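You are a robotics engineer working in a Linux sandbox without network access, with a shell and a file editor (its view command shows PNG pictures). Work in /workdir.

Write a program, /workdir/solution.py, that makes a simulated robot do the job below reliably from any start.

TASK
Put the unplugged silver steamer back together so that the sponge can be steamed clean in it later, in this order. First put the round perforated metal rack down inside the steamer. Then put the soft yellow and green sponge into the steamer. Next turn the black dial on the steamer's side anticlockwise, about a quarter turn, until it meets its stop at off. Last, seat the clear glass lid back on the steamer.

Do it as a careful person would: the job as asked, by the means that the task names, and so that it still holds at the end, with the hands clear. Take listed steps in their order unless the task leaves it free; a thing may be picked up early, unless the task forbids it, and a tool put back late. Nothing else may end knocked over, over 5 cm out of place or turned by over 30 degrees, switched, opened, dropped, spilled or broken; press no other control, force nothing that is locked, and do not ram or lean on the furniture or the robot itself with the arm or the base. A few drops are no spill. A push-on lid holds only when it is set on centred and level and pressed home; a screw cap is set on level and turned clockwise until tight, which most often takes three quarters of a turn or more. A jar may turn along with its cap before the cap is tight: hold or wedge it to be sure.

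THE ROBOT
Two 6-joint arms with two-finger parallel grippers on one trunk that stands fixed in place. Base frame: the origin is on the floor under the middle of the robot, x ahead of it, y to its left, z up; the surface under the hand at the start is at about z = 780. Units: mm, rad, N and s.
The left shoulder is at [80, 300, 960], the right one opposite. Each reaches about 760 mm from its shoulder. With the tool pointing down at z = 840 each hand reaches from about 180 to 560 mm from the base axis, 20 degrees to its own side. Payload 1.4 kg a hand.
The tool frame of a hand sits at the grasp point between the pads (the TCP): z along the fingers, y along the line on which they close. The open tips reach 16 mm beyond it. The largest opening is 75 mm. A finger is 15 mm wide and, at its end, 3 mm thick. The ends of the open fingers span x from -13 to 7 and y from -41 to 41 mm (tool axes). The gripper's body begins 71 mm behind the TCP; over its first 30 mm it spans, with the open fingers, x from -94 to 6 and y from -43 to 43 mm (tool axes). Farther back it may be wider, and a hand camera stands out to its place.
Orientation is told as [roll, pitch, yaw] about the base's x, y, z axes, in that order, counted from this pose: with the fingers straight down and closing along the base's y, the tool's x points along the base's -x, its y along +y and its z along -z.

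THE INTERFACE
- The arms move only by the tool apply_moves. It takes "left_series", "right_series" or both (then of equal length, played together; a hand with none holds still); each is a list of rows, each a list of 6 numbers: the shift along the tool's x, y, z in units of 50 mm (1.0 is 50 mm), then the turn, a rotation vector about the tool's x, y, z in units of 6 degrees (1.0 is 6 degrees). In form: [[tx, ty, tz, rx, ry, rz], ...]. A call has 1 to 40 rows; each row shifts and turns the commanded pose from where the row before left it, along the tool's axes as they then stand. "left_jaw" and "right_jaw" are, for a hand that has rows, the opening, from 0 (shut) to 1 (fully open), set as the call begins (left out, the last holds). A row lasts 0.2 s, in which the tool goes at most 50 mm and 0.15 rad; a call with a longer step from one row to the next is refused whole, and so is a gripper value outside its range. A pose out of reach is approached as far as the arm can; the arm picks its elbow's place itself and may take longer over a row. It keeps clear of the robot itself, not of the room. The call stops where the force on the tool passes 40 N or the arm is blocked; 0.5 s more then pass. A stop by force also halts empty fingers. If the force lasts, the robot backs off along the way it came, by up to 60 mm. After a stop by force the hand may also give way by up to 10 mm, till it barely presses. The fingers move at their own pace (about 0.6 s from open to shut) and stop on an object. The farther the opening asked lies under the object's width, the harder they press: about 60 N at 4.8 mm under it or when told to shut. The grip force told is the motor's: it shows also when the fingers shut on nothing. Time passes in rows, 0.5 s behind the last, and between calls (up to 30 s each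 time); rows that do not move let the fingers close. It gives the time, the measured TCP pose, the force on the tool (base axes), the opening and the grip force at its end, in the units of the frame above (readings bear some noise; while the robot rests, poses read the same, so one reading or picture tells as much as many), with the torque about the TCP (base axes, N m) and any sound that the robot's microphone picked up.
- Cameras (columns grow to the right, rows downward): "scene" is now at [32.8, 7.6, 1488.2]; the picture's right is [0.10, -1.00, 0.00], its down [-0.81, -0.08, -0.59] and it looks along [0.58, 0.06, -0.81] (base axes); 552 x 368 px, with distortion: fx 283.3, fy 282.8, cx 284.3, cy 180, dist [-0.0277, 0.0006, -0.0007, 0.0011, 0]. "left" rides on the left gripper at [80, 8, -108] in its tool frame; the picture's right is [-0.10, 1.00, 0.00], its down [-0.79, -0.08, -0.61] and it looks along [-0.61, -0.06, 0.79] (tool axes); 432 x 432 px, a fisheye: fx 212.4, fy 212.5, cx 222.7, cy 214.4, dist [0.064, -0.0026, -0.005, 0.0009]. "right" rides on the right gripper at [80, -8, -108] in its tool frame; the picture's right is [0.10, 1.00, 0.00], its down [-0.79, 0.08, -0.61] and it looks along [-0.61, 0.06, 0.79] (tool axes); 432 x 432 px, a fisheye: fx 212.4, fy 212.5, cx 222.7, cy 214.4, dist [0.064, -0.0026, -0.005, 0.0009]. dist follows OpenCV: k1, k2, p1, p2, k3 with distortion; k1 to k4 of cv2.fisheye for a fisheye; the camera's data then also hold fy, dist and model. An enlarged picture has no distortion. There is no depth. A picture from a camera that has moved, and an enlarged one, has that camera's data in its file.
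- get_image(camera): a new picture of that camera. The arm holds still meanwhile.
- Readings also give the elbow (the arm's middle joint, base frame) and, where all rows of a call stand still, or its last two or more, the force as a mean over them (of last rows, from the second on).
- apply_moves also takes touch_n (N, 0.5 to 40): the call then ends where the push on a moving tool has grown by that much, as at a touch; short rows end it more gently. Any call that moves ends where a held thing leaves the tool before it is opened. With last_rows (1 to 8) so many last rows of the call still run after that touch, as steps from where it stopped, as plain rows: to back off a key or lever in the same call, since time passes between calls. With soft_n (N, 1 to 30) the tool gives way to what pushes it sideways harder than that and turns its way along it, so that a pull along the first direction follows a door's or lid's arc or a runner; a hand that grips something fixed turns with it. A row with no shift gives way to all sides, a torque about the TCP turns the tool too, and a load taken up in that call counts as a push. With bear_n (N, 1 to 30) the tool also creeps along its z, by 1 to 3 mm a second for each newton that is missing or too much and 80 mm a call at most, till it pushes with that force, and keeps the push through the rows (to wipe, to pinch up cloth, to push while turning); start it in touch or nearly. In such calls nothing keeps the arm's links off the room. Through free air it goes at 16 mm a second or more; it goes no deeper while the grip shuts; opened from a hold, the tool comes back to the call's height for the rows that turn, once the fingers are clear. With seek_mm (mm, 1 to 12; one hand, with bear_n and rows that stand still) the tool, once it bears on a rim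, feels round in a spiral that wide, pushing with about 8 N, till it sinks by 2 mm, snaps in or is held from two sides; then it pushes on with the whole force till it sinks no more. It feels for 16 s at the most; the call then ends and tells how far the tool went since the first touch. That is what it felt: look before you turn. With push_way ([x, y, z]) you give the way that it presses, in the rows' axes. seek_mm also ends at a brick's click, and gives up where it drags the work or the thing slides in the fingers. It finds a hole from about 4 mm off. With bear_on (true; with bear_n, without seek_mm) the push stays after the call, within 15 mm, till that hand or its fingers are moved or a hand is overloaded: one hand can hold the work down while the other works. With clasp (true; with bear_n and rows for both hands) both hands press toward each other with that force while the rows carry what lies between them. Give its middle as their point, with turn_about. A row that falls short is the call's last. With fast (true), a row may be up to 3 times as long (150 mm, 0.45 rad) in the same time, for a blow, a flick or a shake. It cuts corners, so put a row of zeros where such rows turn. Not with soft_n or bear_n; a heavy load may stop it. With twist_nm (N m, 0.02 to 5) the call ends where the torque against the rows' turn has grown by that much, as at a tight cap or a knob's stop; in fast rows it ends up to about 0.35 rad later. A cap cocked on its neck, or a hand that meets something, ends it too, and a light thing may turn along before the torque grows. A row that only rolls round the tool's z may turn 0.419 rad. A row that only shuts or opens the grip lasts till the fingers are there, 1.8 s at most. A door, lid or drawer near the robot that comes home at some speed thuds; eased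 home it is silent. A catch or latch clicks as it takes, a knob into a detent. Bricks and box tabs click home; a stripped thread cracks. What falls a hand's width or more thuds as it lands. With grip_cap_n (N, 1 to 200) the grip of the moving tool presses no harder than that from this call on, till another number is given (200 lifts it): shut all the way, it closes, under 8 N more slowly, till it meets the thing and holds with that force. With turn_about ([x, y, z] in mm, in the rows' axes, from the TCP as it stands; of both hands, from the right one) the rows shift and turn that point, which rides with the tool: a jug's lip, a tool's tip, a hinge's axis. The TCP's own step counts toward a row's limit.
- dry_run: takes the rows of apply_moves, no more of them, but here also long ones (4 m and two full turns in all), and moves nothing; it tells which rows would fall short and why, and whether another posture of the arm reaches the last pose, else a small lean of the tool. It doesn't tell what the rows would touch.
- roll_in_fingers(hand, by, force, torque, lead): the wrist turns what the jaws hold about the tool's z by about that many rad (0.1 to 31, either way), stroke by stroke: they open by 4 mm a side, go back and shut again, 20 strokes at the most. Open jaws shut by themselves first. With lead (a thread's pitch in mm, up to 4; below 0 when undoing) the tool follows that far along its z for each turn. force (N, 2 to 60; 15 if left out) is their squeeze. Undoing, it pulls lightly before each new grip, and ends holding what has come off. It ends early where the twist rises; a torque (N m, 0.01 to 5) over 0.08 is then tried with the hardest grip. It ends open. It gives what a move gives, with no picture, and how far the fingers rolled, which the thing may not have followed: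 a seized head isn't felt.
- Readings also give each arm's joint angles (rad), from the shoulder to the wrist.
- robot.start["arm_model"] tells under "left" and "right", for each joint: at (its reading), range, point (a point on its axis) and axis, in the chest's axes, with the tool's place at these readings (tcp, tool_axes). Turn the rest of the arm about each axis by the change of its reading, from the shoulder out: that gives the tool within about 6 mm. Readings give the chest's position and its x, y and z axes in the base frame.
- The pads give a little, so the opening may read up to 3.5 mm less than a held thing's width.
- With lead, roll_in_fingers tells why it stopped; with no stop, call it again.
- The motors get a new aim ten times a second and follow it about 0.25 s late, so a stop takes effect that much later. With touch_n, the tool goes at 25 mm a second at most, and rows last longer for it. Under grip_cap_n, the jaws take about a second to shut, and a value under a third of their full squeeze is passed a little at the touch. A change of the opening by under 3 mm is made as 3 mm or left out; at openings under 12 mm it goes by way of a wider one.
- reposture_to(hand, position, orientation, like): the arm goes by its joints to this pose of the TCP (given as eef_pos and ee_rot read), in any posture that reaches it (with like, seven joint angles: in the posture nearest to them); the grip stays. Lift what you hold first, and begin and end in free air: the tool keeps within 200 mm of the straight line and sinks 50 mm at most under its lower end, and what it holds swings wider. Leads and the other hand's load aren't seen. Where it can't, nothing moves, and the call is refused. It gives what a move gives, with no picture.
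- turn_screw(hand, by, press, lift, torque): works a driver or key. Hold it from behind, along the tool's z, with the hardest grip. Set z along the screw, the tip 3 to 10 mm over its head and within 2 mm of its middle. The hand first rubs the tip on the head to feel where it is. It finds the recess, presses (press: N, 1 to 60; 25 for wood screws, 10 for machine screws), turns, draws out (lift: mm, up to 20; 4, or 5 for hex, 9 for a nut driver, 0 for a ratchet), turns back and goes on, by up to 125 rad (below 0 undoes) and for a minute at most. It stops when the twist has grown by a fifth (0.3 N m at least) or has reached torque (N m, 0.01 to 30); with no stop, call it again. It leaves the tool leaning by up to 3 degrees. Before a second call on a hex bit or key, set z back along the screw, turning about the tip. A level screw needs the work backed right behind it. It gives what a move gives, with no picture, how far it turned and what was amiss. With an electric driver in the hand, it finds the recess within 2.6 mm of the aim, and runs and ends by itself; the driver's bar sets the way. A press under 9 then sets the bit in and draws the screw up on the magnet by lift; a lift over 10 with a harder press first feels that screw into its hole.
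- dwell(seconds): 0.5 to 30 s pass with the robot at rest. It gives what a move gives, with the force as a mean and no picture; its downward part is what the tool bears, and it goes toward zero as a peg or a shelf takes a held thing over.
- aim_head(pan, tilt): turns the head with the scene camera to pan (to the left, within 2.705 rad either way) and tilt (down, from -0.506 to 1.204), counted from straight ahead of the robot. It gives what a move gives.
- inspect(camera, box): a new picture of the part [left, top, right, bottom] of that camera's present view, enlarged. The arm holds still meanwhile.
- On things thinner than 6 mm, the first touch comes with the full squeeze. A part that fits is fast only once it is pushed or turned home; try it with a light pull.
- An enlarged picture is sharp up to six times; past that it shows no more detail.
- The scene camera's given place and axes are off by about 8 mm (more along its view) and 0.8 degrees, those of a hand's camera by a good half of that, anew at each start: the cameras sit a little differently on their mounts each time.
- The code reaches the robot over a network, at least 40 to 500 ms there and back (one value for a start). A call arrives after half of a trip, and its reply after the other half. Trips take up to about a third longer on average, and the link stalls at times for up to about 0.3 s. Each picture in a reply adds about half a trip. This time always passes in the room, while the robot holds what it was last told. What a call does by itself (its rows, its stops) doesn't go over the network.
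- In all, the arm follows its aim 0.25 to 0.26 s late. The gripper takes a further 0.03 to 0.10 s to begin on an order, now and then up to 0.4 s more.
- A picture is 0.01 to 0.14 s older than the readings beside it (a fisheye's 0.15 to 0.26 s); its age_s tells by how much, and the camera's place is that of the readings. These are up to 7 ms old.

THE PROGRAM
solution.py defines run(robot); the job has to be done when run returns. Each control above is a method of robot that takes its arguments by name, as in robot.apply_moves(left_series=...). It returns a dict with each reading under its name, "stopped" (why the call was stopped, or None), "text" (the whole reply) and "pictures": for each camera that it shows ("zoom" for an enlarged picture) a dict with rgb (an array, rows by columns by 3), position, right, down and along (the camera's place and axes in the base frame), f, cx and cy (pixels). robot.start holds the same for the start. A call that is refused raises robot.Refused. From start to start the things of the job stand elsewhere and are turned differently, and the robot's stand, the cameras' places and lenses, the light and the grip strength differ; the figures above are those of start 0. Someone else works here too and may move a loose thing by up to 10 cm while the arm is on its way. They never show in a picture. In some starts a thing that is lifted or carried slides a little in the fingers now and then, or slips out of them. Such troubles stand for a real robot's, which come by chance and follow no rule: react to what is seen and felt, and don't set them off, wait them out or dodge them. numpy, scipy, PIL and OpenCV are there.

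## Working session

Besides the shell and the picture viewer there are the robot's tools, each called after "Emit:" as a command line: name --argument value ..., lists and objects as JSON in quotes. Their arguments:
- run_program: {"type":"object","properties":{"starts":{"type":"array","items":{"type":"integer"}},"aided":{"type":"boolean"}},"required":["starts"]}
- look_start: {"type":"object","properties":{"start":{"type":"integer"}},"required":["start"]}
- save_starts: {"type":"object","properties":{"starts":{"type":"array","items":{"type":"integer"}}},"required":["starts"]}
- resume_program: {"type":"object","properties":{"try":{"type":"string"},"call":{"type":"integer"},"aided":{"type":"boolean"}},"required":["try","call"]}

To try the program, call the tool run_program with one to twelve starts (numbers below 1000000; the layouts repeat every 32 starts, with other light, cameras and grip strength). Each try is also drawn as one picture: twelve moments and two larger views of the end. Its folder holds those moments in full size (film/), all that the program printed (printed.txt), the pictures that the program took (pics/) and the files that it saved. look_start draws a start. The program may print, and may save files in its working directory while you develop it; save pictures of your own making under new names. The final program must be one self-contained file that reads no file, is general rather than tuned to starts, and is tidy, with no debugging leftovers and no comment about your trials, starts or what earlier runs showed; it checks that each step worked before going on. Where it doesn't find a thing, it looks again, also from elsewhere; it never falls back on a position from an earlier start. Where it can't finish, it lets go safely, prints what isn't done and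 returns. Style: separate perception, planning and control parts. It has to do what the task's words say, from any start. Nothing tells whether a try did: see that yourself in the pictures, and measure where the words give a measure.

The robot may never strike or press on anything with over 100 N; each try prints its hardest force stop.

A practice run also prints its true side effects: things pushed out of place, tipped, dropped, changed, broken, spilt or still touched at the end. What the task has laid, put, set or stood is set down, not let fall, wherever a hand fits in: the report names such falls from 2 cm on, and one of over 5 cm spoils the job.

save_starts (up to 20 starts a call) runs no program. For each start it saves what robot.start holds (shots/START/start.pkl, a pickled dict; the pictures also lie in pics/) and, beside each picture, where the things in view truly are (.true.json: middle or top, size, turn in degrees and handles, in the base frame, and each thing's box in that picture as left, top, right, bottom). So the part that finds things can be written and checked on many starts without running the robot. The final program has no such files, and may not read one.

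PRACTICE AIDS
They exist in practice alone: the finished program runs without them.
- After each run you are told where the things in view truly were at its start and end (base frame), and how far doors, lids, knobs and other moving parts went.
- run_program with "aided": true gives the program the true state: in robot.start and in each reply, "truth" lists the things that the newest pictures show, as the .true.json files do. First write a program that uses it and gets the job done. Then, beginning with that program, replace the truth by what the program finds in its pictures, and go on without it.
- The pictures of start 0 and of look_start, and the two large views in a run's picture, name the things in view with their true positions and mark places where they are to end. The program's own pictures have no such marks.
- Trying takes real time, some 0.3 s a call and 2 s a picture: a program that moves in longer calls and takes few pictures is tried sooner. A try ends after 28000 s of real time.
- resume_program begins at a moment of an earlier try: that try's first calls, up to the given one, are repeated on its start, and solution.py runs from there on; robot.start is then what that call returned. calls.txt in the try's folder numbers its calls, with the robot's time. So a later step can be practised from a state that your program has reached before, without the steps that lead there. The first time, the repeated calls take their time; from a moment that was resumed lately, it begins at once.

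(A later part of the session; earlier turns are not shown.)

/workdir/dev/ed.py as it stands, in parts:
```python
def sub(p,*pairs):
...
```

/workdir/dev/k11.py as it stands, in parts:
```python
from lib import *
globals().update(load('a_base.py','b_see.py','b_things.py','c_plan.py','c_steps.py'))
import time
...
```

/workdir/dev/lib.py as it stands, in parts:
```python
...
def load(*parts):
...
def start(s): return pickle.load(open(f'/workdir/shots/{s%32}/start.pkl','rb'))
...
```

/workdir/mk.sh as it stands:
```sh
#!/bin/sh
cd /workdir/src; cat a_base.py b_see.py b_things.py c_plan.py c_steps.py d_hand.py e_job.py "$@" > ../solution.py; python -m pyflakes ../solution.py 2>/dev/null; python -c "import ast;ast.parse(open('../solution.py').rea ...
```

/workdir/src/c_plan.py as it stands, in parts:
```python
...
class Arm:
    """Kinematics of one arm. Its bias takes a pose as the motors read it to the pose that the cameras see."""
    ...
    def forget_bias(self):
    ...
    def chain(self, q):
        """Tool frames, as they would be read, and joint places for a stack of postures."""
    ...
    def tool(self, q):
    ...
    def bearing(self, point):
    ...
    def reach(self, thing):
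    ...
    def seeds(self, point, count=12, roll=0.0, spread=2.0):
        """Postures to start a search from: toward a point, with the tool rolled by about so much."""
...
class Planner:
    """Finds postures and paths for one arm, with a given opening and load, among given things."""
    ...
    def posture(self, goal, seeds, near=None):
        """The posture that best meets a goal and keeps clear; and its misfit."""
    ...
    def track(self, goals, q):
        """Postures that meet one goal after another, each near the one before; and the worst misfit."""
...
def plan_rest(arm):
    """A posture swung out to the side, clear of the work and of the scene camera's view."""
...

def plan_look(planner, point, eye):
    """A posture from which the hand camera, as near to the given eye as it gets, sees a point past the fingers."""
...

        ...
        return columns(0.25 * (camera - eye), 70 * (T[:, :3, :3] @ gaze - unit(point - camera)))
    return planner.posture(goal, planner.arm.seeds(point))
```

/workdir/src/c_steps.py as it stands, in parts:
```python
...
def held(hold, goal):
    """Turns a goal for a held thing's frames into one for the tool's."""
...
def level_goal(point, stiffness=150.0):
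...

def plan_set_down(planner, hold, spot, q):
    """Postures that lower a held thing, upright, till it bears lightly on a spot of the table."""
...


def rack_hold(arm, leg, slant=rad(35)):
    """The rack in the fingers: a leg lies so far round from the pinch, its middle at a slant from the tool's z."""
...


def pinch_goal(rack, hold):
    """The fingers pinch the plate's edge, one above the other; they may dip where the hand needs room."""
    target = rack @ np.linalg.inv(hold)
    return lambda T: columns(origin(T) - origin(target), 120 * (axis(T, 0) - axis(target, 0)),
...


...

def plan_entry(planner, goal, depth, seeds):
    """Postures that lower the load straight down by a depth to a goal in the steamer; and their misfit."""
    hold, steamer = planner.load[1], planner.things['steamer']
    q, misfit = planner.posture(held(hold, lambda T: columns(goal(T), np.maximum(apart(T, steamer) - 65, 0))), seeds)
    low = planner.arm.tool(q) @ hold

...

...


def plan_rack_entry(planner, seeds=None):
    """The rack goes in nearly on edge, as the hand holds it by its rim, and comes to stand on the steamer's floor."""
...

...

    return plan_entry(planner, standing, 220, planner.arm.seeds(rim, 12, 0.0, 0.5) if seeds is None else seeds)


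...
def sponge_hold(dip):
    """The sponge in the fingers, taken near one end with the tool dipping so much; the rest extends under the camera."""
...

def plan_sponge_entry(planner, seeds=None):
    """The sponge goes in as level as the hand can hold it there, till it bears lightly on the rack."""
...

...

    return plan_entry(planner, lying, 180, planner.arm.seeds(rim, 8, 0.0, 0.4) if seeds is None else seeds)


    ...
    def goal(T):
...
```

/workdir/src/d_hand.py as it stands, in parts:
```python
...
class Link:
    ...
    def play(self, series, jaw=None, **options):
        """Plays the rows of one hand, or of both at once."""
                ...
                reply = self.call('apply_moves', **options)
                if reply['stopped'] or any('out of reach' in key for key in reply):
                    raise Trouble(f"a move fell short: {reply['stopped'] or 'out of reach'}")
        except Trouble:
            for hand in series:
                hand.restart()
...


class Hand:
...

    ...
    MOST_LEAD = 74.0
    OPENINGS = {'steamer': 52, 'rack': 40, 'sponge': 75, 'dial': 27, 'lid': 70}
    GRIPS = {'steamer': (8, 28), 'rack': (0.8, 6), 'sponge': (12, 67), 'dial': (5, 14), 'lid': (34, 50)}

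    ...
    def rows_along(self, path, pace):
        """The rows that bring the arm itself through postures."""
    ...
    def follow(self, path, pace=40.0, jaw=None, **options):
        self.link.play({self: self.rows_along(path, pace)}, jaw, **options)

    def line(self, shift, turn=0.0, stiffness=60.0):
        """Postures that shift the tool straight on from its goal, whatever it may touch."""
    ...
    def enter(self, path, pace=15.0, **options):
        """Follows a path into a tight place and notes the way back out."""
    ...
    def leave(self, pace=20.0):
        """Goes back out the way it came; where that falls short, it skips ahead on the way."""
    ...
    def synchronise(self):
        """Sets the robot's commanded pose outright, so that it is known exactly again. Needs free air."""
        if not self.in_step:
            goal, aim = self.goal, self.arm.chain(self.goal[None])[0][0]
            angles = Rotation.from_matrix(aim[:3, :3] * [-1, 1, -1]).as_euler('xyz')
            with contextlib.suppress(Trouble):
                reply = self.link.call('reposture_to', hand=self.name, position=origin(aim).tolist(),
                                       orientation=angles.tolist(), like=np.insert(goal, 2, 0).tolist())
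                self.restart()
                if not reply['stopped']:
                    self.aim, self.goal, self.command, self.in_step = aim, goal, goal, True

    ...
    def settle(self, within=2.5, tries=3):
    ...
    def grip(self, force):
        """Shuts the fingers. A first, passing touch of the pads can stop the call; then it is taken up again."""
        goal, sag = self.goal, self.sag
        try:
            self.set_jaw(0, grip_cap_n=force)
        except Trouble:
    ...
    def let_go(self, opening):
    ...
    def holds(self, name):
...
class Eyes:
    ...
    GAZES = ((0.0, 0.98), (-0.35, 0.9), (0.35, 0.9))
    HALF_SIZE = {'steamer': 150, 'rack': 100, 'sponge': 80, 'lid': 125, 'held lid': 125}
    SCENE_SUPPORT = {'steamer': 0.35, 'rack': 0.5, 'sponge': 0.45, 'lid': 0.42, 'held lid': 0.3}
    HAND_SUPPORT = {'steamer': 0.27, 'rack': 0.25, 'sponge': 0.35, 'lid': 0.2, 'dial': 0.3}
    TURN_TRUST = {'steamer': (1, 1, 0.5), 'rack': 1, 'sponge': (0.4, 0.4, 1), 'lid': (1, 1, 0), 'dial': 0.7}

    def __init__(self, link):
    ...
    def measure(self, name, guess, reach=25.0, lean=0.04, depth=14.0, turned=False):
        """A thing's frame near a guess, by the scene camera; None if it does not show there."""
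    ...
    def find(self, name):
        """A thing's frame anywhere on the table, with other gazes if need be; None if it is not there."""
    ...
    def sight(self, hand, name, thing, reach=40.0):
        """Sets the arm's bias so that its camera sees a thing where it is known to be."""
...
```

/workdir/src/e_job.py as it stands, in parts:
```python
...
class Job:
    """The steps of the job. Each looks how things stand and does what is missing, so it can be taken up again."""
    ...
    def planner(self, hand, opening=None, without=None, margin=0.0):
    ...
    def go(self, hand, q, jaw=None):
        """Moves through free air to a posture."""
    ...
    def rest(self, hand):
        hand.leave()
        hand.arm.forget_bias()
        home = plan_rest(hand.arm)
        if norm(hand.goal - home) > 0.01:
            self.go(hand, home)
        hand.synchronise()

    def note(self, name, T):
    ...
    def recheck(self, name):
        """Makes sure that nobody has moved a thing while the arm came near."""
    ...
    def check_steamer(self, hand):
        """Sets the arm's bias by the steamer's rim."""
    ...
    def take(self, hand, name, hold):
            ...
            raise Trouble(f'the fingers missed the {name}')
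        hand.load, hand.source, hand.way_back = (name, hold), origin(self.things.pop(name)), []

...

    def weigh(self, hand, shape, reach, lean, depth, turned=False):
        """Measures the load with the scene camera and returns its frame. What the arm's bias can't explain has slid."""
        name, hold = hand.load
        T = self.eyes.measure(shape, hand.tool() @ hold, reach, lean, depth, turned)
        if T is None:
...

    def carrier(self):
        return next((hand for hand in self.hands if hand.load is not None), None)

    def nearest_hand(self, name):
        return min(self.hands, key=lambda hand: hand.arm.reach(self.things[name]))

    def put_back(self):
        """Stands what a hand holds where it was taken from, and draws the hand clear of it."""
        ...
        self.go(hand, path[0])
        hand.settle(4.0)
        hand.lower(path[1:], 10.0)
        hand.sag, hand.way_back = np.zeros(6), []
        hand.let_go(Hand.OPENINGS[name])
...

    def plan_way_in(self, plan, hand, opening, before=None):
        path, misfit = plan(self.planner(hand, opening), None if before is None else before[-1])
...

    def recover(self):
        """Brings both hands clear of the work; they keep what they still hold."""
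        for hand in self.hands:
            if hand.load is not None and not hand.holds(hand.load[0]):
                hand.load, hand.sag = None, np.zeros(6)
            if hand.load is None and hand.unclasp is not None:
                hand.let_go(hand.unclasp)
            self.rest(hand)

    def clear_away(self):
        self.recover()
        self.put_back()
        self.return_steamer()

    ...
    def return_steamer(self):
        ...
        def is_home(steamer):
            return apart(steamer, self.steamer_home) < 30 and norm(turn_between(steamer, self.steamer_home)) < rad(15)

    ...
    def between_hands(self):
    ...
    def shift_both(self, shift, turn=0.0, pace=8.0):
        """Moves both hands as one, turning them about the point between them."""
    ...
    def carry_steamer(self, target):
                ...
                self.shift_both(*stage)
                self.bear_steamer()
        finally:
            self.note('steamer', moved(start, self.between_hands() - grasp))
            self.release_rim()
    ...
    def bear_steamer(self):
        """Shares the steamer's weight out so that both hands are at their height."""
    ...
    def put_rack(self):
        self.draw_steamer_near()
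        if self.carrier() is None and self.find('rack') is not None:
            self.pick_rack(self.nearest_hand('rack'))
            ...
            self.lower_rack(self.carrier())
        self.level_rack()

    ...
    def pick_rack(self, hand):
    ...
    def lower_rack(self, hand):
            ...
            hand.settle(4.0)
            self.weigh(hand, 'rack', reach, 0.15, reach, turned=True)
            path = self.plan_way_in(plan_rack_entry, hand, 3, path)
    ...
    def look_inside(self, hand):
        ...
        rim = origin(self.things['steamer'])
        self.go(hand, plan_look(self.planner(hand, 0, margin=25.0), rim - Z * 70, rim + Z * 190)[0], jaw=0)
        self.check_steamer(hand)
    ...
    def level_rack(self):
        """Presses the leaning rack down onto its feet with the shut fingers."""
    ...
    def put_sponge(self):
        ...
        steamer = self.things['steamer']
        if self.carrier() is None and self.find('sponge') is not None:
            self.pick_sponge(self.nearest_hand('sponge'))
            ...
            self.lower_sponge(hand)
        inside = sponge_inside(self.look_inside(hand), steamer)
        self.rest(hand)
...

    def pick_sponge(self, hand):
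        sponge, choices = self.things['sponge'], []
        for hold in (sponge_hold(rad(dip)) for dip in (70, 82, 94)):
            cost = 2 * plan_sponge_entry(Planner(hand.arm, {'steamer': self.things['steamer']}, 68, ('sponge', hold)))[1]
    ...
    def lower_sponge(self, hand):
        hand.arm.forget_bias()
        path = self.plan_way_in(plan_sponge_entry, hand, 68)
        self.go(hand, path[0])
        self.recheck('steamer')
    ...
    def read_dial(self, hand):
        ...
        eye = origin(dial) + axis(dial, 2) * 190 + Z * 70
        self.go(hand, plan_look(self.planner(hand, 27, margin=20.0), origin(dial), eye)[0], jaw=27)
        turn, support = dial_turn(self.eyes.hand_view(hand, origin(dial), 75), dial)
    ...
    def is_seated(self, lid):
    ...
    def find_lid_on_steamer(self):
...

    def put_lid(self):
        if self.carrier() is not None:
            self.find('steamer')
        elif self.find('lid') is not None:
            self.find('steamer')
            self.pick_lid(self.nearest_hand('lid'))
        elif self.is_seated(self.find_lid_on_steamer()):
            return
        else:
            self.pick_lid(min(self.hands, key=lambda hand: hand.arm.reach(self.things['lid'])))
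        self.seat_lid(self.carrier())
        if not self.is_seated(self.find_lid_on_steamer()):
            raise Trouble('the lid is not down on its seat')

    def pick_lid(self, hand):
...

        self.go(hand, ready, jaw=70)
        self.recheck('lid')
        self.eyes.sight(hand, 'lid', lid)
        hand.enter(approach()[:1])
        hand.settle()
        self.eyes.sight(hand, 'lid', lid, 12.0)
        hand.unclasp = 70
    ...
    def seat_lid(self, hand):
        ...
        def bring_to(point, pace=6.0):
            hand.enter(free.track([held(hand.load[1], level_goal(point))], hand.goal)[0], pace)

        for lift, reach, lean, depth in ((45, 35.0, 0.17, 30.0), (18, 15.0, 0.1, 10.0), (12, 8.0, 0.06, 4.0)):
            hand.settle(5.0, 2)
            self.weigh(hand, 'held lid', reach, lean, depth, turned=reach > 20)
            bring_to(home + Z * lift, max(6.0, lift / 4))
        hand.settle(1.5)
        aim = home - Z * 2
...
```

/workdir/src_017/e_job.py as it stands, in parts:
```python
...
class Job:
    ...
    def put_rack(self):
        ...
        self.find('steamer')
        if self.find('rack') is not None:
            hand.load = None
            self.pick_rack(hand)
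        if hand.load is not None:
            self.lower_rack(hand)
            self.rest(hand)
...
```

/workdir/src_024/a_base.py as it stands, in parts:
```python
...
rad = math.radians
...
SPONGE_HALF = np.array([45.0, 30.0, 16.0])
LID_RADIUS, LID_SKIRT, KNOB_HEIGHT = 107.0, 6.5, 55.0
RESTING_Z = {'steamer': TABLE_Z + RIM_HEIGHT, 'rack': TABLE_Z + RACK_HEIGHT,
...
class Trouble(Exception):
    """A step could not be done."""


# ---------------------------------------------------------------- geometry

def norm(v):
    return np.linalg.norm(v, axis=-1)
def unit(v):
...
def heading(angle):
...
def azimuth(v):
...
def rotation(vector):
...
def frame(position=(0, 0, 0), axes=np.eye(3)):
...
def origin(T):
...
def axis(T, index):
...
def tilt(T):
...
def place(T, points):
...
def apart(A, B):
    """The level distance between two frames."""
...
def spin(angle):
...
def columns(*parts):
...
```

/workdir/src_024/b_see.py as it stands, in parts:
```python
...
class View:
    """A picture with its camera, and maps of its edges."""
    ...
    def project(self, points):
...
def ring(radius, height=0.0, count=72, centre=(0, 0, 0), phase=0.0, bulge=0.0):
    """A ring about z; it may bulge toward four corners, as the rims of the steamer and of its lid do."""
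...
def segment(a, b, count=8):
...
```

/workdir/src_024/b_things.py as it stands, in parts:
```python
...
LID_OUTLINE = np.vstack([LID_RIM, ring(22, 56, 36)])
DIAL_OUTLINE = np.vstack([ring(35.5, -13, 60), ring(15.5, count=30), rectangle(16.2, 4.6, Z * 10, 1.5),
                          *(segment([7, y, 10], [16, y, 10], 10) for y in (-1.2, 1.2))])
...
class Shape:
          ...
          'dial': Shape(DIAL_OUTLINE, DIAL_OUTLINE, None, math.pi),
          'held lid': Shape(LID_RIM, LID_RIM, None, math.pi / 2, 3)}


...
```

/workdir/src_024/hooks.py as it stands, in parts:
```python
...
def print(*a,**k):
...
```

```bash
cd /workdir; cp -r src src_029; cd dev; cat > e30.py <<'E'
from ed import sub
sub('a_base.py',("KNOB_HEIGHT = 107.0, 6.5, 55.0","KNOB_HEIGHT = 107.0, 6.5, 53.5"),
('''    """A step could not be done."""
''','''    """A step could not be done."""


class Blocked(Trouble):
    """The robot ended a move because the tool stayed far from its command."""
'''))
sub('b_things.py',
("DIAL_OUTLINE = np.vstack([ring(35.5",'''KNOB_OUTLINE = np.vstack([ring(106.6, 13, 60)[11:50], ring(94.5, 16.7, 60, phase=0.05)[10:50],
                          ring(105.5, 10.8, 60)[22:39], segment([0, -15, 63], [0, 15, 63], 10),
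                          *(segment([0, side * r0, z0], [0, side * r1, z1], count) for side in (-1, 1)
                            for r0, z0, r1, z1, count in ((10.8, 40, 10.8, 46, 8), (13.8, 48, 19.8, 51.8, 5),
                                                          (20.8, 53.8, 20.5, 58.5, 10)))])
DIAL_OUTLINE = np.vstack([ring(35.5'''),
("""          'held lid': Shape(LID_RIM, LID_RIM, None, math.pi / 2, 3)}
""","""          'held lid': Shape(LID_RIM, LID_RIM, None, math.pi / 2, 3),
          'knob': Shape(KNOB_OUTLINE, KNOB_OUTLINE, None, 2 * math.pi)}
SHAPES['held rack'] = SHAPES['rack']
"""))
sub('c_plan.py',
("def plan_look(planner, point, eye):","def plan_look(planner, point, eye, near=None):"),
("    return planner.posture(goal, planner.arm.seeds(point))","    return planner.posture(goal, planner.arm.seeds(point) if near is None else near, near)[0]"))
sub('c_steps.py',
("def plan_entry(planner, goal, depth, seeds):","def plan_entry(planner, goal, depth, seeds, near):"),
("""    q, misfit = planner.posture(held(hold, lambda T: columns(goal(T), np.maximum(apart(T, steamer) - 65, 0))), seeds)
""","""    inside = held(hold, lambda T: columns(goal(T), np.maximum(apart(T, steamer) - 65, 0)))
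    q, misfit = planner.posture(inside, seeds, near)
"""),
("def plan_rack_entry(planner, seeds=None):","def plan_rack_entry(planner, near=None):"),
("planner.arm.seeds(rim, 12, 0.0, 0.5) if seeds is None else seeds)","planner.arm.seeds(rim, 12, 0.0, 0.5), near)"),
("def plan_sponge_entry(planner, seeds=None):","def plan_sponge_entry(planner, near=None):"),
("planner.arm.seeds(rim, 8, 0.0, 0.4) if seeds is None else seeds)","planner.arm.seeds(rim, 8, 0.0, 0.4), near)"))
E
python e30.py; cat > k12.py <<'E'
from lib import *
globals().update(load('a_base.py','b_see.py','b_things.py','c_plan.py','c_steps.py'))
st=start(2);arm=Arm(st,'right');rng=np.random.default_rng(1);cam=st['pictures']['right']
def seen(q,hold,S):
    v=View(cam);tool0=frame(st['right_eef_pos'],Rotation.from_euler('xyz',st['right_ee_rot']).as_matrix()*[-1,1,-1]);T=arm.tool(q);v.camera=T@np.linalg.inv(tool0)@v.camera
    px=v.project(place(S,ring(100)[:,0]));inside=(px.min(1)>3)&(px.max(1)<429)&(norm(px-216)<255)
    c=np.array([[x,y,z] for x in(-1,1) for y in(-1,1) for z in(-1,1)])*SPONGE_HALF;h=cv2.convexHull(v.project(place(T@hold,c)))
    hid=np.array([cv2.pointPolygonTest(h,tuple(map(float,p)),False)>0 for p in px])|((px[:,1]>200)&(abs(px[:,0]-222)<60+(px[:,1]-200)*.6))
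    return (inside&~hid).mean()
for S in([503,-10],[415,-40],[500,40],[526,-24],[468,-57],[400,30]):
  for dip in(70,94):
    things={'steamer':frame([*S,1020.],rotation(Z*3.1))};hold=sponge_hold(rad(dip));arm.forget_bias();rim=origin(things['steamer'])
    P=lambda m=0:Planner(arm,things,68,('sponge',hold),margin=m);path,m=plan_sponge_entry(P());o=['%.2f'%seen(path[0],hold,things['steamer'])]
    for back,up,down in((100,200,0),(130,200,30),(80,240,0),(150,170,0)):
        q=plan_look(P(15),rim-Z*down,rim+Z*up-back*heading(arm.bearing(rim)),path[0]);o.append('%.2f(%.0f %.0f)'%(seen(q,hold,things['steamer']),np.degrees(norm(q-path[0])),norm(origin(arm.tool(q)-arm.tool(path[0])))))
    for i in range(2):
        arm.bias_shift=unit(rng.normal(size=3))*20;r=plan_sponge_entry(P(),path[-1]);o.append('| %.0f(%.0f)'%(r[1],np.degrees(norm(r[0][0]-path[0]))))
    print(S,dip,'%.0f'%m,*o)
E
python k12.py
```

```text
[503, -10] 70 11 0.50 0.49(39 56) 0.58(35 57) 0.46(53 59) 0.61(20 49) | 10(7) | 11(3)
[503, -10] 94 5 0.64 0.62(23 26) 0.67(22 39) 0.50(32 26) 0.50(20 31) | 5(3) | 6(7)
[415, -40] 70 10 0.53 0.56(28 47) 0.51(22 41) 0.54(51 56) 0.62(5 30) | 10(7) | 10(5)
[415, -40] 94 5 0.61 0.64(29 32) 0.69(28 41) 0.56(45 31) 0.72(18 31) | 6(6) | 5(5)
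[500, 40] 70 14 0.62 0.49(40 79) 0.58(37 85) 0.46(53 80) 0.53(24 77) | 19(13) | 21(18)
[500, 40] 94 5 0.60 0.71(20 30) 0.72(21 44) 0.68(28 31) 0.69(24 37) | 5(3) | 5(6)
[526, -24] 70 12 0.56 0.49(39 71) 0.60(35 75) 0.46(52 73) 0.54(22 67) | 14(5) | 14(5)
[526, -24] 94 5 0.62 0.62(21 25) 0.67(21 39) 0.50(30 27) 0.50(21 31) | 6(4) | 5(5)
[468, -57] 70 10 0.56 0.56(35 46) 0.50(28 40) 0.53(56 54) 0.60(5 27) | 10(7) | 10(4)
[468, -57] 94 5 0.57 0.54(29 31) 0.65(28 41) 0.51(42 28) 0.68(19 31) | 5(6) | 5(5)
[400, 30] 70 10 0.53 0.57(34 38) 0.51(26 30) 0.53(58 47) 0.67(3 17) | 10(3) | 10(6)
[400, 30] 94 5 0.64 0.72(28 35) 0.72(28 44) 0.64(41 32) 0.71(20 35) | 5(6) | 5(6)
```

```bash
cd /workdir/dev; cat > e31.py <<'E'
from ed import sub
sub('c_steps.py',(("def plan_set_down(","def rack_hold("),""))
sub('d_hand.py',
("""                if reply['stopped'] or any('out of reach' in key for key in reply):
                    raise Trouble(f"a move fell short: {reply['stopped'] or 'out of reach'}")
""","""                if reply['stopped'] or any('out of reach' in key for key in reply):
                    reason = reply['stopped'] or 'out of reach'
                    raise (Blocked if 'blocked' in reason else Trouble)(f'a move fell short: {reason}')
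"""),
("    OPENINGS = {'steamer': 52, 'rack': 40, 'sponge': 75, 'dial': 27, 'lid': 70}\n",""),
("""        self.link.play({self: self.rows_along(path, pace)}, jaw, **options)

    def line(""","""        \"\"\"Moves through postures. A heavy load alone can count as a block at the goal; that only drops the lead.\"\"\"
        sag = self.sag
        try:
            self.link.play({self: self.rows_along(path, pace)}, jaw, **options)
        except Blocked:
            short = origin(self.arm.tool(path[-1]) - self.tool())
            if self.load is None or norm(short[:2]) > 20 or not -10 < short[2] < 60:
                raise
            self.goal = self.command = path[-1]
            self.aim, self.sag = self.arm.chain(self.goal[None])[0][0], sag

    def line("""),
("""            goal, aim = self.goal, self.arm.chain(self.goal[None])[0][0]
""","""            goal, sag = self.goal, self.sag
            aim = self.arm.chain((goal + sag)[None])[0][0]
"""),
("like=np.insert(goal, 2, 0).tolist())","like=np.insert(goal + sag, 2, 0).tolist())"),
("self.aim, self.goal, self.command, self.in_step = aim, goal, goal, True","self.aim, self.goal, self.sag, self.command, self.in_step = aim, goal, sag, goal + sag, True"),
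("""    HALF_SIZE = {'steamer': 150, 'rack': 100, 'sponge': 80, 'lid': 125, 'held lid': 125}
    SCENE_SUPPORT = {'steamer': 0.35, 'rack': 0.5, 'sponge': 0.45, 'lid': 0.42, 'held lid': 0.3}
    HAND_SUPPORT = {'steamer': 0.27, 'rack': 0.25, 'sponge': 0.35, 'lid': 0.2, 'dial': 0.3}
    TURN_TRUST = {'steamer': (1, 1, 0.5), 'rack': 1, 'sponge': (0.4, 0.4, 1), 'lid': (1, 1, 0), 'dial': 0.7}
""","""    HALF_SIZE = {'steamer': 150, 'rack': 100, 'held rack': 100, 'sponge': 80, 'lid': 125, 'held lid': 125}
    SCENE_SUPPORT = {'steamer': 0.35, 'rack': 0.5, 'held rack': 0.32, 'sponge': 0.45, 'lid': 0.42, 'held lid': 0.28}
    HAND_SUPPORT = {'steamer': 0.27, 'rack': 0.25, 'sponge': 0.35, 'knob': 0.38, 'dial': 0.3}
    TURN_TRUST = {'steamer': (1, 1, 0.5), 'rack': 1, 'sponge': (0.4, 0.4, 1), 'knob': (1, 1, 0), 'dial': 0.7}
"""))
sub('e_job.py',
("""        hand.leave()
        hand.arm.forget_bias()
        home = plan_rest(hand.arm)
""","""        hand.leave()
        hand.synchronise()
        hand.arm.forget_bias()
        home = plan_rest(hand.arm)
"""),
("""            self.go(hand, home)
        hand.synchronise()
""","""            self.go(hand, home)
"""),
("hand.load, hand.source, hand.way_back = (name, hold), origin(self.things.pop(name)), []",
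 "hand.load, hand.source = (name, hold), (self.things.pop(name), hand.goal, hand.way_back)\n        hand.way_back = []"),
("""    def weigh(self, hand, shape, reach,""","""    def weigh(self, hand, reach,"""),
("T = self.eyes.measure(shape, hand.tool() @ hold,","T = self.eyes.measure(f'held {name}', hand.tool() @ hold,"),
("self.weigh(hand, 'rack', ","self.weigh(hand, "),("self.weigh(hand, 'held lid', ","self.weigh(hand, "),
(("    def carrier(self):","    def nearest_hand"),""),
(("    def put_back(self):","    def plan_way_in"),'''    def put_back(self, hand):
        """Sets the load down just as it was taken up."""
        name, (thing, grasp, way_back) = hand.load[0], hand.source
        hand.leave()
        hand.synchronise()
        hand.settle(6.0, 1)
        path = Planner(hand.arm, {}, 15).line(grasp, Z * 80)[0][::-1] + [grasp]
        self.go(hand, path[0])
        hand.settle(4.0, 2)
        hand.enter(path[1:], 10.0)
        hand.sag = np.zeros(6)
        hand.follow([grasp], 6.0)
        self.things[name], hand.way_back = thing, way_back

'''),
(("    def recover(self):","    def clear_away"),'''    def recover(self):
        """Brings both hands clear of the work; what they still hold goes back to where it was taken from."""
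        for hand in self.hands:
            if hand.load is not None and hand.holds(hand.load[0]):
                self.put_back(hand)
            if hand.unclasp is not None:
                hand.let_go(hand.unclasp)
            self.rest(hand)

'''),
("""        self.recover()
        self.put_back()
""","""        self.recover()
"""),
("""            self.put_back()
            target =""","""            target ="""),
("apart(steamer, self.steamer_home) < 30 and","apart(steamer, self.steamer_home) < 36 and"),
("""                self.bear_steamer()
        finally:""","""                self.bear_steamer()
            self.shift_both((shift + grasp - self.between_hands()) * [1, 1, 0])
        finally:"""),
(("        if self.carrier() is None and self.find('rack')","        self.level_rack()"),"""        if self.find('rack') is not None:
            hand = self.nearest_hand('rack')
            self.pick_rack(hand)
            self.lower_rack(hand)
"""),
("rim - Z * 70, rim + Z * 190)[0], jaw=0)","rim - Z * 70, rim + Z * 190), jaw=0)"),
("origin(dial), eye)[0], jaw=27)","origin(dial), eye), jaw=27)"),
(("        if self.carrier() is None and self.find('sponge')","        inside = sponge_inside"),"""        hand = min(self.hands, key=lambda hand: hand.arm.reach(steamer))
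        if self.find('sponge') is not None:
            hand = self.nearest_hand('sponge')
            bias = self.bias_over_steamer(hand)
            self.pick_sponge(hand)
            hand.arm.bias_shift, hand.arm.bias_turn = bias
            self.lower_sponge(hand)
"""),
("""    def pick_sponge(self, hand):
        sponge, choices = self.things['sponge'], []
""",'''    def bias_over_steamer(self, hand):
        """The arm's bias where it will take the sponge in; measured beforehand, since the sponge hides the rim."""
        rim, load = origin(self.things['steamer']), ('sponge', sponge_hold(rad(88)))
        hover = plan_sponge_entry(Planner(hand.arm, self.things, 68, load))[0][0]
        eye = rim + Z * 200 - 130 * heading(hand.arm.bearing(rim))
        self.go(hand, plan_look(self.planner(hand, 75, margin=25.0), rim - Z * 30, eye, hover), jaw=75)
        self.check_steamer(hand)
        return hand.arm.bias_shift, hand.arm.bias_turn

    def pick_sponge(self, hand):
        hand.arm.forget_bias()
        sponge, choices = self.things['sponge'], []
'''),
("""        hand.arm.forget_bias()
        path = self.plan_way_in(plan_sponge_entry, hand, 68)
""","""        path = self.plan_way_in(plan_sponge_entry, hand, 68)
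"""),
("""        hand.settle(4.0)
        self.check_steamer(hand)
        T, support = SHAPES['sponge']""","""        hand.settle(4.0)
        T, support = SHAPES['sponge']"""),
(("    def put_lid(self):","        if not self.is_seated(self.find_lid_on_steamer()):\n            raise"),"""    def put_lid(self):
        if self.find('lid') is not None:
            self.find('steamer')
        elif self.is_seated(self.find_lid_on_steamer()):
            return
        hand = self.nearest_hand('lid')
        self.pick_lid(hand)
        self.seat_lid(hand)
"""),
("""        self.go(hand, ready, jaw=70)
        self.recheck('lid')
        self.eyes.sight(hand, 'lid', lid)
""","""        self.go(hand, ready, jaw=70)
        self.recheck('lid')
        facing = lid @ spin(azimuth(axis(np.linalg.inv(lid) @ hand.tool(), 2)))
        self.eyes.sight(hand, 'knob', facing)
"""),
("self.eyes.sight(hand, 'lid', lid, 12.0)","self.eyes.sight(hand, 'knob', facing, 12.0)"),
("""            hand.enter(free.track([held(hand.load[1], level_goal(point))], hand.goal)[0], pace)
""","""            q = free.posture(held(hand.load[1], level_goal(point)), hand.goal, near=hand.goal)[0]
            if tilt(hand.arm.tool(q) @ hand.load[1]) > rad(9):
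                raise Trouble('the hand cannot hold the lid level over the steamer')
            hand.enter([q], pace)
"""),
("hand.settle(1.5)","hand.settle(2.0, 2)"))
E
python e31.py; cd ..; ./mk.sh hooks.py x3.py; grep -n "def let_go" -A4 src/d_hand.py; cat src/x3.py src/x5.py src/x2.py | head -50; sed -n '/def recover/,/def clear_away/p' src/e_job.py
```

```text
193:    def let_go(self, opening):
194-        self.load = self.unclasp = None
195-        self.set_jaw(opening)
196-
197-    def holds(self, name):
_attempt=attempt
def attempt(step,*a,**k):
    JOB[0]=step.__self__;say('=====',step.__name__)
    return _attempt(step,*a,**k)
def run(robot):
    job=JOB[0]=Job(robot);job.prepare();job.find('rack');S=job.find('steamer')
    hand=job.hands[1];job.pick_rack(hand);hand.arm.forget_bias()
    def plan(lift,seeds): return job.planner(hand,3,'steamer').posture(held(hand.load[1],level_goal(origin(S)+Z*lift)),seeds)[0]
    job.go(hand,plan(100,hand.goal))
    for lift in(80,50,35):
        hand.settle(4.0);job.weigh(hand,'rack',30,.15,30,turned=True);hand.follow([plan(lift,hand.goal)],8.0)
    hand.settle();job.weigh(hand,'rack',10,.1,10)
    hand.let_go(40);hand.follow(hand.line(Z*30-60*axis(hand.tool(),2)),12.0);job.rest(hand)
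    job.find_rack_inside(hand);job.rest(hand)
import pickle
def run(robot):
    link=Link(robot);out=[];rng=np.random.default_rng(1)
    for n in('right','left'):
        h=Hand(link,n);P=Planner(h.arm,{},75);up,_=P.line(h.goal,Z*200);h.follow(up);s=h.arm.side
        for p,A in(((400,s*420,1090),tool_axes(s*.3,rad(55))),((640,s*480,1100),tool_axes(s*.3,rad(20),rad(60)))):
            q0,m=P.posture(pose_goal(frame(p,A)),h.goal)
            seq=[q0]+[q0+np.radians(a) for a in(5,0,-5,0)]
            q=q0
            for k in range(4): q=q+np.radians(1)*np.array([1,-1,1,-1,1,-1]);seq.append(q)
            for k in range(5): q=q-np.radians(1)*np.array([1,-1,1,-1,1,-1]);seq.append(q)
            seq.append(q)
            for q in seq:
                ok=h.follow([q],pace=30);out.append((n,ok,h.command,np.array(h.read('joint angles'))[Arm.JOINTS],h.read('force')))
        h.follow([plan_rest(h.arm)])
    pickle.dump(out,open('fr.pkl','wb'))
    def recover(self):
        """Brings both hands clear of the work; what they still hold goes back to where it was taken from."""
        for hand in self.hands:
            if hand.load is not None and hand.holds(hand.load[0]):
                self.put_back(hand)
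            if hand.unclasp is not None:
                hand.let_go(hand.unclasp)
            self.rest(hand)

    def clear_away(self):
```

```bash
cd /workdir/dev; python - <<'E'
from ed import sub
sub('e_job.py',("""        hand.arm.forget_bias()
        sponge, choices =""","""        sponge, choices ="""))
E
cat > ../src/x7.py <<'E'
_recheck=Job.recheck;SEEN=set()
def recheck(self,name):
    for h in self.hands:
        if name=='steamer' and h.load and h.load[0] not in SEEN:
            SEEN.add(h.load[0]);raise Trouble('injected '+h.load[0])
    _recheck(self,name)
Job.recheck=recheck
E
cd ..; ./mk.sh hooks.py x3.py x7.py
```

```text
(no output)
```

Emit:
run_program --starts '[87,33,66,35]' --aided true

```text
start 87: the program ran to its end; ended at 848 s after 323 calls; force stops 0; side effects: none; picture: runs/030_start87/film.png
truly, at the start (base frame, mm): steaming rack middle [616.0, -226.0, 810.0], turned 169.0 degrees; food steamer middle [626.0, 26.0, 900.0], turned -91.0 degrees; sponge middle [374.0, -233.0, 796.0]; food steamer heat dial middle [511.0, 28.0, 832.0], turned to 120.0 degrees (shut 210.0, open 0.0); food steamer lid middle [416.0, 350.0, 811.0], turned -2.0 degrees; net mat middle [747.0, -492.0, 782.0], its own corners [[898.0, -630.0, 783.0], [901.0, -357.0, 781.0], [612.0, -339.0, 781.0], [593.0, -627.0, 782.0]], 100% lying open
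truly, at the end (base frame, mm): food steamer middle [620.0, 17.0, 900.0], turned -90.0 degrees; food steamer heat dial middle [504.0, 18.0, 832.0], turned to 209.8 degrees (shut 210.0, open 0.0); food steamer lid middle [620.0, 18.0, 1045.0], turned -66.0 degrees
truly, parts that move: food steamer heat dial turns from 210 (shut) to 0 (open) degrees: 120 at the start, 118.8 to 210 on the way, 209.8 at the end
put_rack: injected rack
put_sponge: injected sponge
put_lid: injected lid

start 33: the program ran to its end; ended at 708 s after 261 calls; force stops 0; side effects: none; picture: runs/030_start33/film.png
truly, at the start (base frame, mm): steaming rack middle [475.0, -319.0, 810.0], turned 173.0 degrees; food steamer middle [415.0, -40.0, 900.0], turned -8.0 degrees; sponge middle [307.0, -412.0, 796.0]; food steamer heat dial middle [399.0, -154.0, 832.0], turned to 120.0 degrees (shut 210.0, open 0.0); food steamer lid middle [475.0, 238.0, 811.0], turned 2.0 degrees; food steamer plug middle [723.0, -130.0, 801.0], turned 91.0 degrees; food steamer cord middle [617.0, -12.0, 788.0]; net mat middle [697.0, -592.0, 782.0], its own corners [[848.0, -730.0, 783.0], [851.0, -457.0, 781.0], [562.0, -439.0, 781.0], [543.0, -727.0, 782.0]], 100% lying open
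truly, at the end (base frame, mm): food steamer middle [414.0, -41.0, 900.0], turned -9.0 degrees; food steamer heat dial middle [396.0, -155.0, 832.0], turned to 209.9 degrees (shut 210.0, open 0.0); food steamer lid middle [413.0, -40.0, 1045.0], turned 25.0 degrees
truly, parts that move: food steamer heat dial turns from 210 (shut) to 0 (open) degrees: 120 at the start, 118.1 to 210 on the way, 209.9 at the end
put_rack: injected rack
put_sponge: injected sponge
put_lid: injected lid

start 66: the program ran to its end; ended at 780 s after 283 calls; force stops 0; side effects: none; picture: runs/030_start66/film.png
truly, at the start (base frame, mm): steaming rack middle [653.0, -278.0, 810.0], turned -110.0 degrees; food steamer middle [648.0, -15.0, 900.0], turned -86.0 degrees; sponge middle [390.0, -214.0, 796.0]; food steamer heat dial middle [533.0, -23.0, 832.0], turned to 120.0 degrees (shut 210.0, open 0.0); food steamer lid middle [419.0, 298.0, 811.0], turned 168.0 degrees
truly, at the end (base frame, mm): steaming rack middle [630.0, -13.0, 865.0], turned -60.0 degrees; food steamer middle [629.0, -15.0, 900.0], turned -88.0 degrees; sponge middle [392.0, -213.0, 796.0]; food steamer heat dial middle [514.0, -19.0, 832.0], turned to 120.0 degrees (shut 210.0, open 0.0); food steamer lid middle [419.0, 298.0, 811.0], turned 168.0 degrees
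truly, parts that move: food steamer heat dial turns from 210 (shut) to 0 (open) degrees: 120 at the start, 120 to 120 on the way, 120 at the end
put_rack: injected rack
Not done: the rack still leans by 7 degrees in the steamer.
put_sponge: a move fell short: stopped in row 6 (right hand): the arm was blocked (forearm on something outside); the commanded pose is now the measured one
put_sponge: a move fell short: stopped in row 7 (right hand): the arm was blocked (forearm on something outside); the commanded pose is now the measured one
put_sponge: a move fell short: stopped in row 6 (right hand): the arm was blocked (forearm on something outside); the commanded pose is now the measured one
put_sponge: a move fell short: stopped in row 5 (right hand): the arm was blocked (forearm on something outside); the commanded pose is now the measured one
put_sponge: a move fell short: stopped in row 21 (right hand): the arm was blocked; the commanded pose is now the measured one
put_sponge: injected sponge
Not done: put the sponge in, put the steamer back, turn the dial off, seat the lid.

start 35: the program ran to its end; ended at 739 s after 250 calls; force stops 0; side effects: none; picture: runs/030_start35/film.png
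truly, at the start (base frame, mm): steaming rack middle [512.0, -278.0, 810.0], turned -6.0 degrees; food steamer middle [503.0, 0.0, 900.0], turned -90.0 degrees; sponge middle [310.0, -330.0, 796.0]; food steamer heat dial middle [388.0, 0.0, 832.0], turned to 120.0 degrees (shut 210.0, open 0.0); food steamer lid middle [479.0, 284.0, 811.0], turned -105.0 degrees; net mat middle [647.0, -542.0, 782.0], its own corners [[798.0, -680.0, 783.0], [801.0, -407.0, 781.0], [512.0, -389.0, 781.0], [493.0, -677.0, 782.0]], 100% lying open; raw flower cracker middle [778.0, 220.0, 786.0]; raw flower cracker middle [759.0, 128.0, 786.0]; food steamer cord middle [715.0, 27.0, 793.0]; net mat middle [713.0, -600.0, 784.0], its own corners [[866.0, -735.0, 783.0], [848.0, -448.0, 782.0], [574.0, -452.0, 782.0], [566.0, -738.0, 785.0]], 100% lying open
truly, at the end (base frame, mm): food steamer middle [503.0, 0.0, 900.0], turned -90.0 degrees; food steamer heat dial middle [388.0, 0.0, 832.0], turned to 210.0 degrees (shut 210.0, open 0.0); food steamer lid middle [502.0, 1.0, 1045.0], turned -157.0 degrees
truly, parts that move: food steamer heat dial turns from 210 (shut) to 0 (open) degrees: 120 at the start, 118.6 to 210 on the way, 210 at the end
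put_rack: injected rack
put_sponge: injected sponge
put_lid: injected lid
```

```bash
cd /workdir; ls src dev runs | head -120; wc -l src/*.py; cat mk.sh
```

```text
dev:
cam.py
core.py
corr.pkl
dbg.py
e1.py
e2.py
e3.py
e30.py
e31.py
e4.py
e5.py
e6.py
e7.py
e8.py
e9.py
ed.py
f1.py
fake.py
g1.py
g2.py
g3.py
g4.py
k1.py
k10.py
k11.py
k12.py
k2.py
k3.py
k4.py
k5.py
k6.py
k7.py
k8.py
k9.py
kin.py
l1.py
l2.py
lib.py
lidp.pkl
lids.pkl
m0.png
m1.png
m2.png
m3.png
mont.py
mv.py
o1.txt
o2.txt
p1.py
p2.py
pl.py
plan.py
q1.py
q2.py
s1.py
s2.py
show.py
sl.sh
sm.py
summ.py
sv.py
t1.py
t10.py
t11.py
t12.py
t13.py
t14.py
t15.py
t2.py
t3.py
t4.py
t5.py
t6.py
t7.py
t8.py
t9.py
tr.sh
v.png
v1.png
v2.png
v_lid.png
v_steamer.png
xlib.py

runs:
003_start4
004_start4
005_start4
006_start4
007_start4
008_start4
009_start4
010_start22
011_start0
011_start1
011_start13
011_start17
011_start2
011_start25
011_start28
011_start29
011_start3
011_start5
011_start7
011_start8
012_start0
012_start1
012_start3
012_start8
013_start3
014_start3
015_start0
015_start3
016_start1
016_start3
016_start8
017_start0
017_start13
  145 src/a_base.py
  156 src/b_see.py
  164 src/b_things.py
  236 src/c_plan.py
  211 src/c_steps.py
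  291 src/d_hand.py
  580 src/e_job.py
   90 src/hooks.py
   32 src/x1.py
   16 src/x2.py
    4 src/x3.py
   12 src/x4.py
   10 src/x5.py
   21 src/x6.py
    7 src/x7.py
 1975 total
#!/bin/sh
cd /workdir/src; cat a_base.py b_see.py b_things.py c_plan.py c_steps.py d_hand.py e_job.py "$@" > ../solution.py; python -m pyflakes ../solution.py 2>/dev/null; python -c "import ast;ast.parse(open('../solution.py').read())"
```

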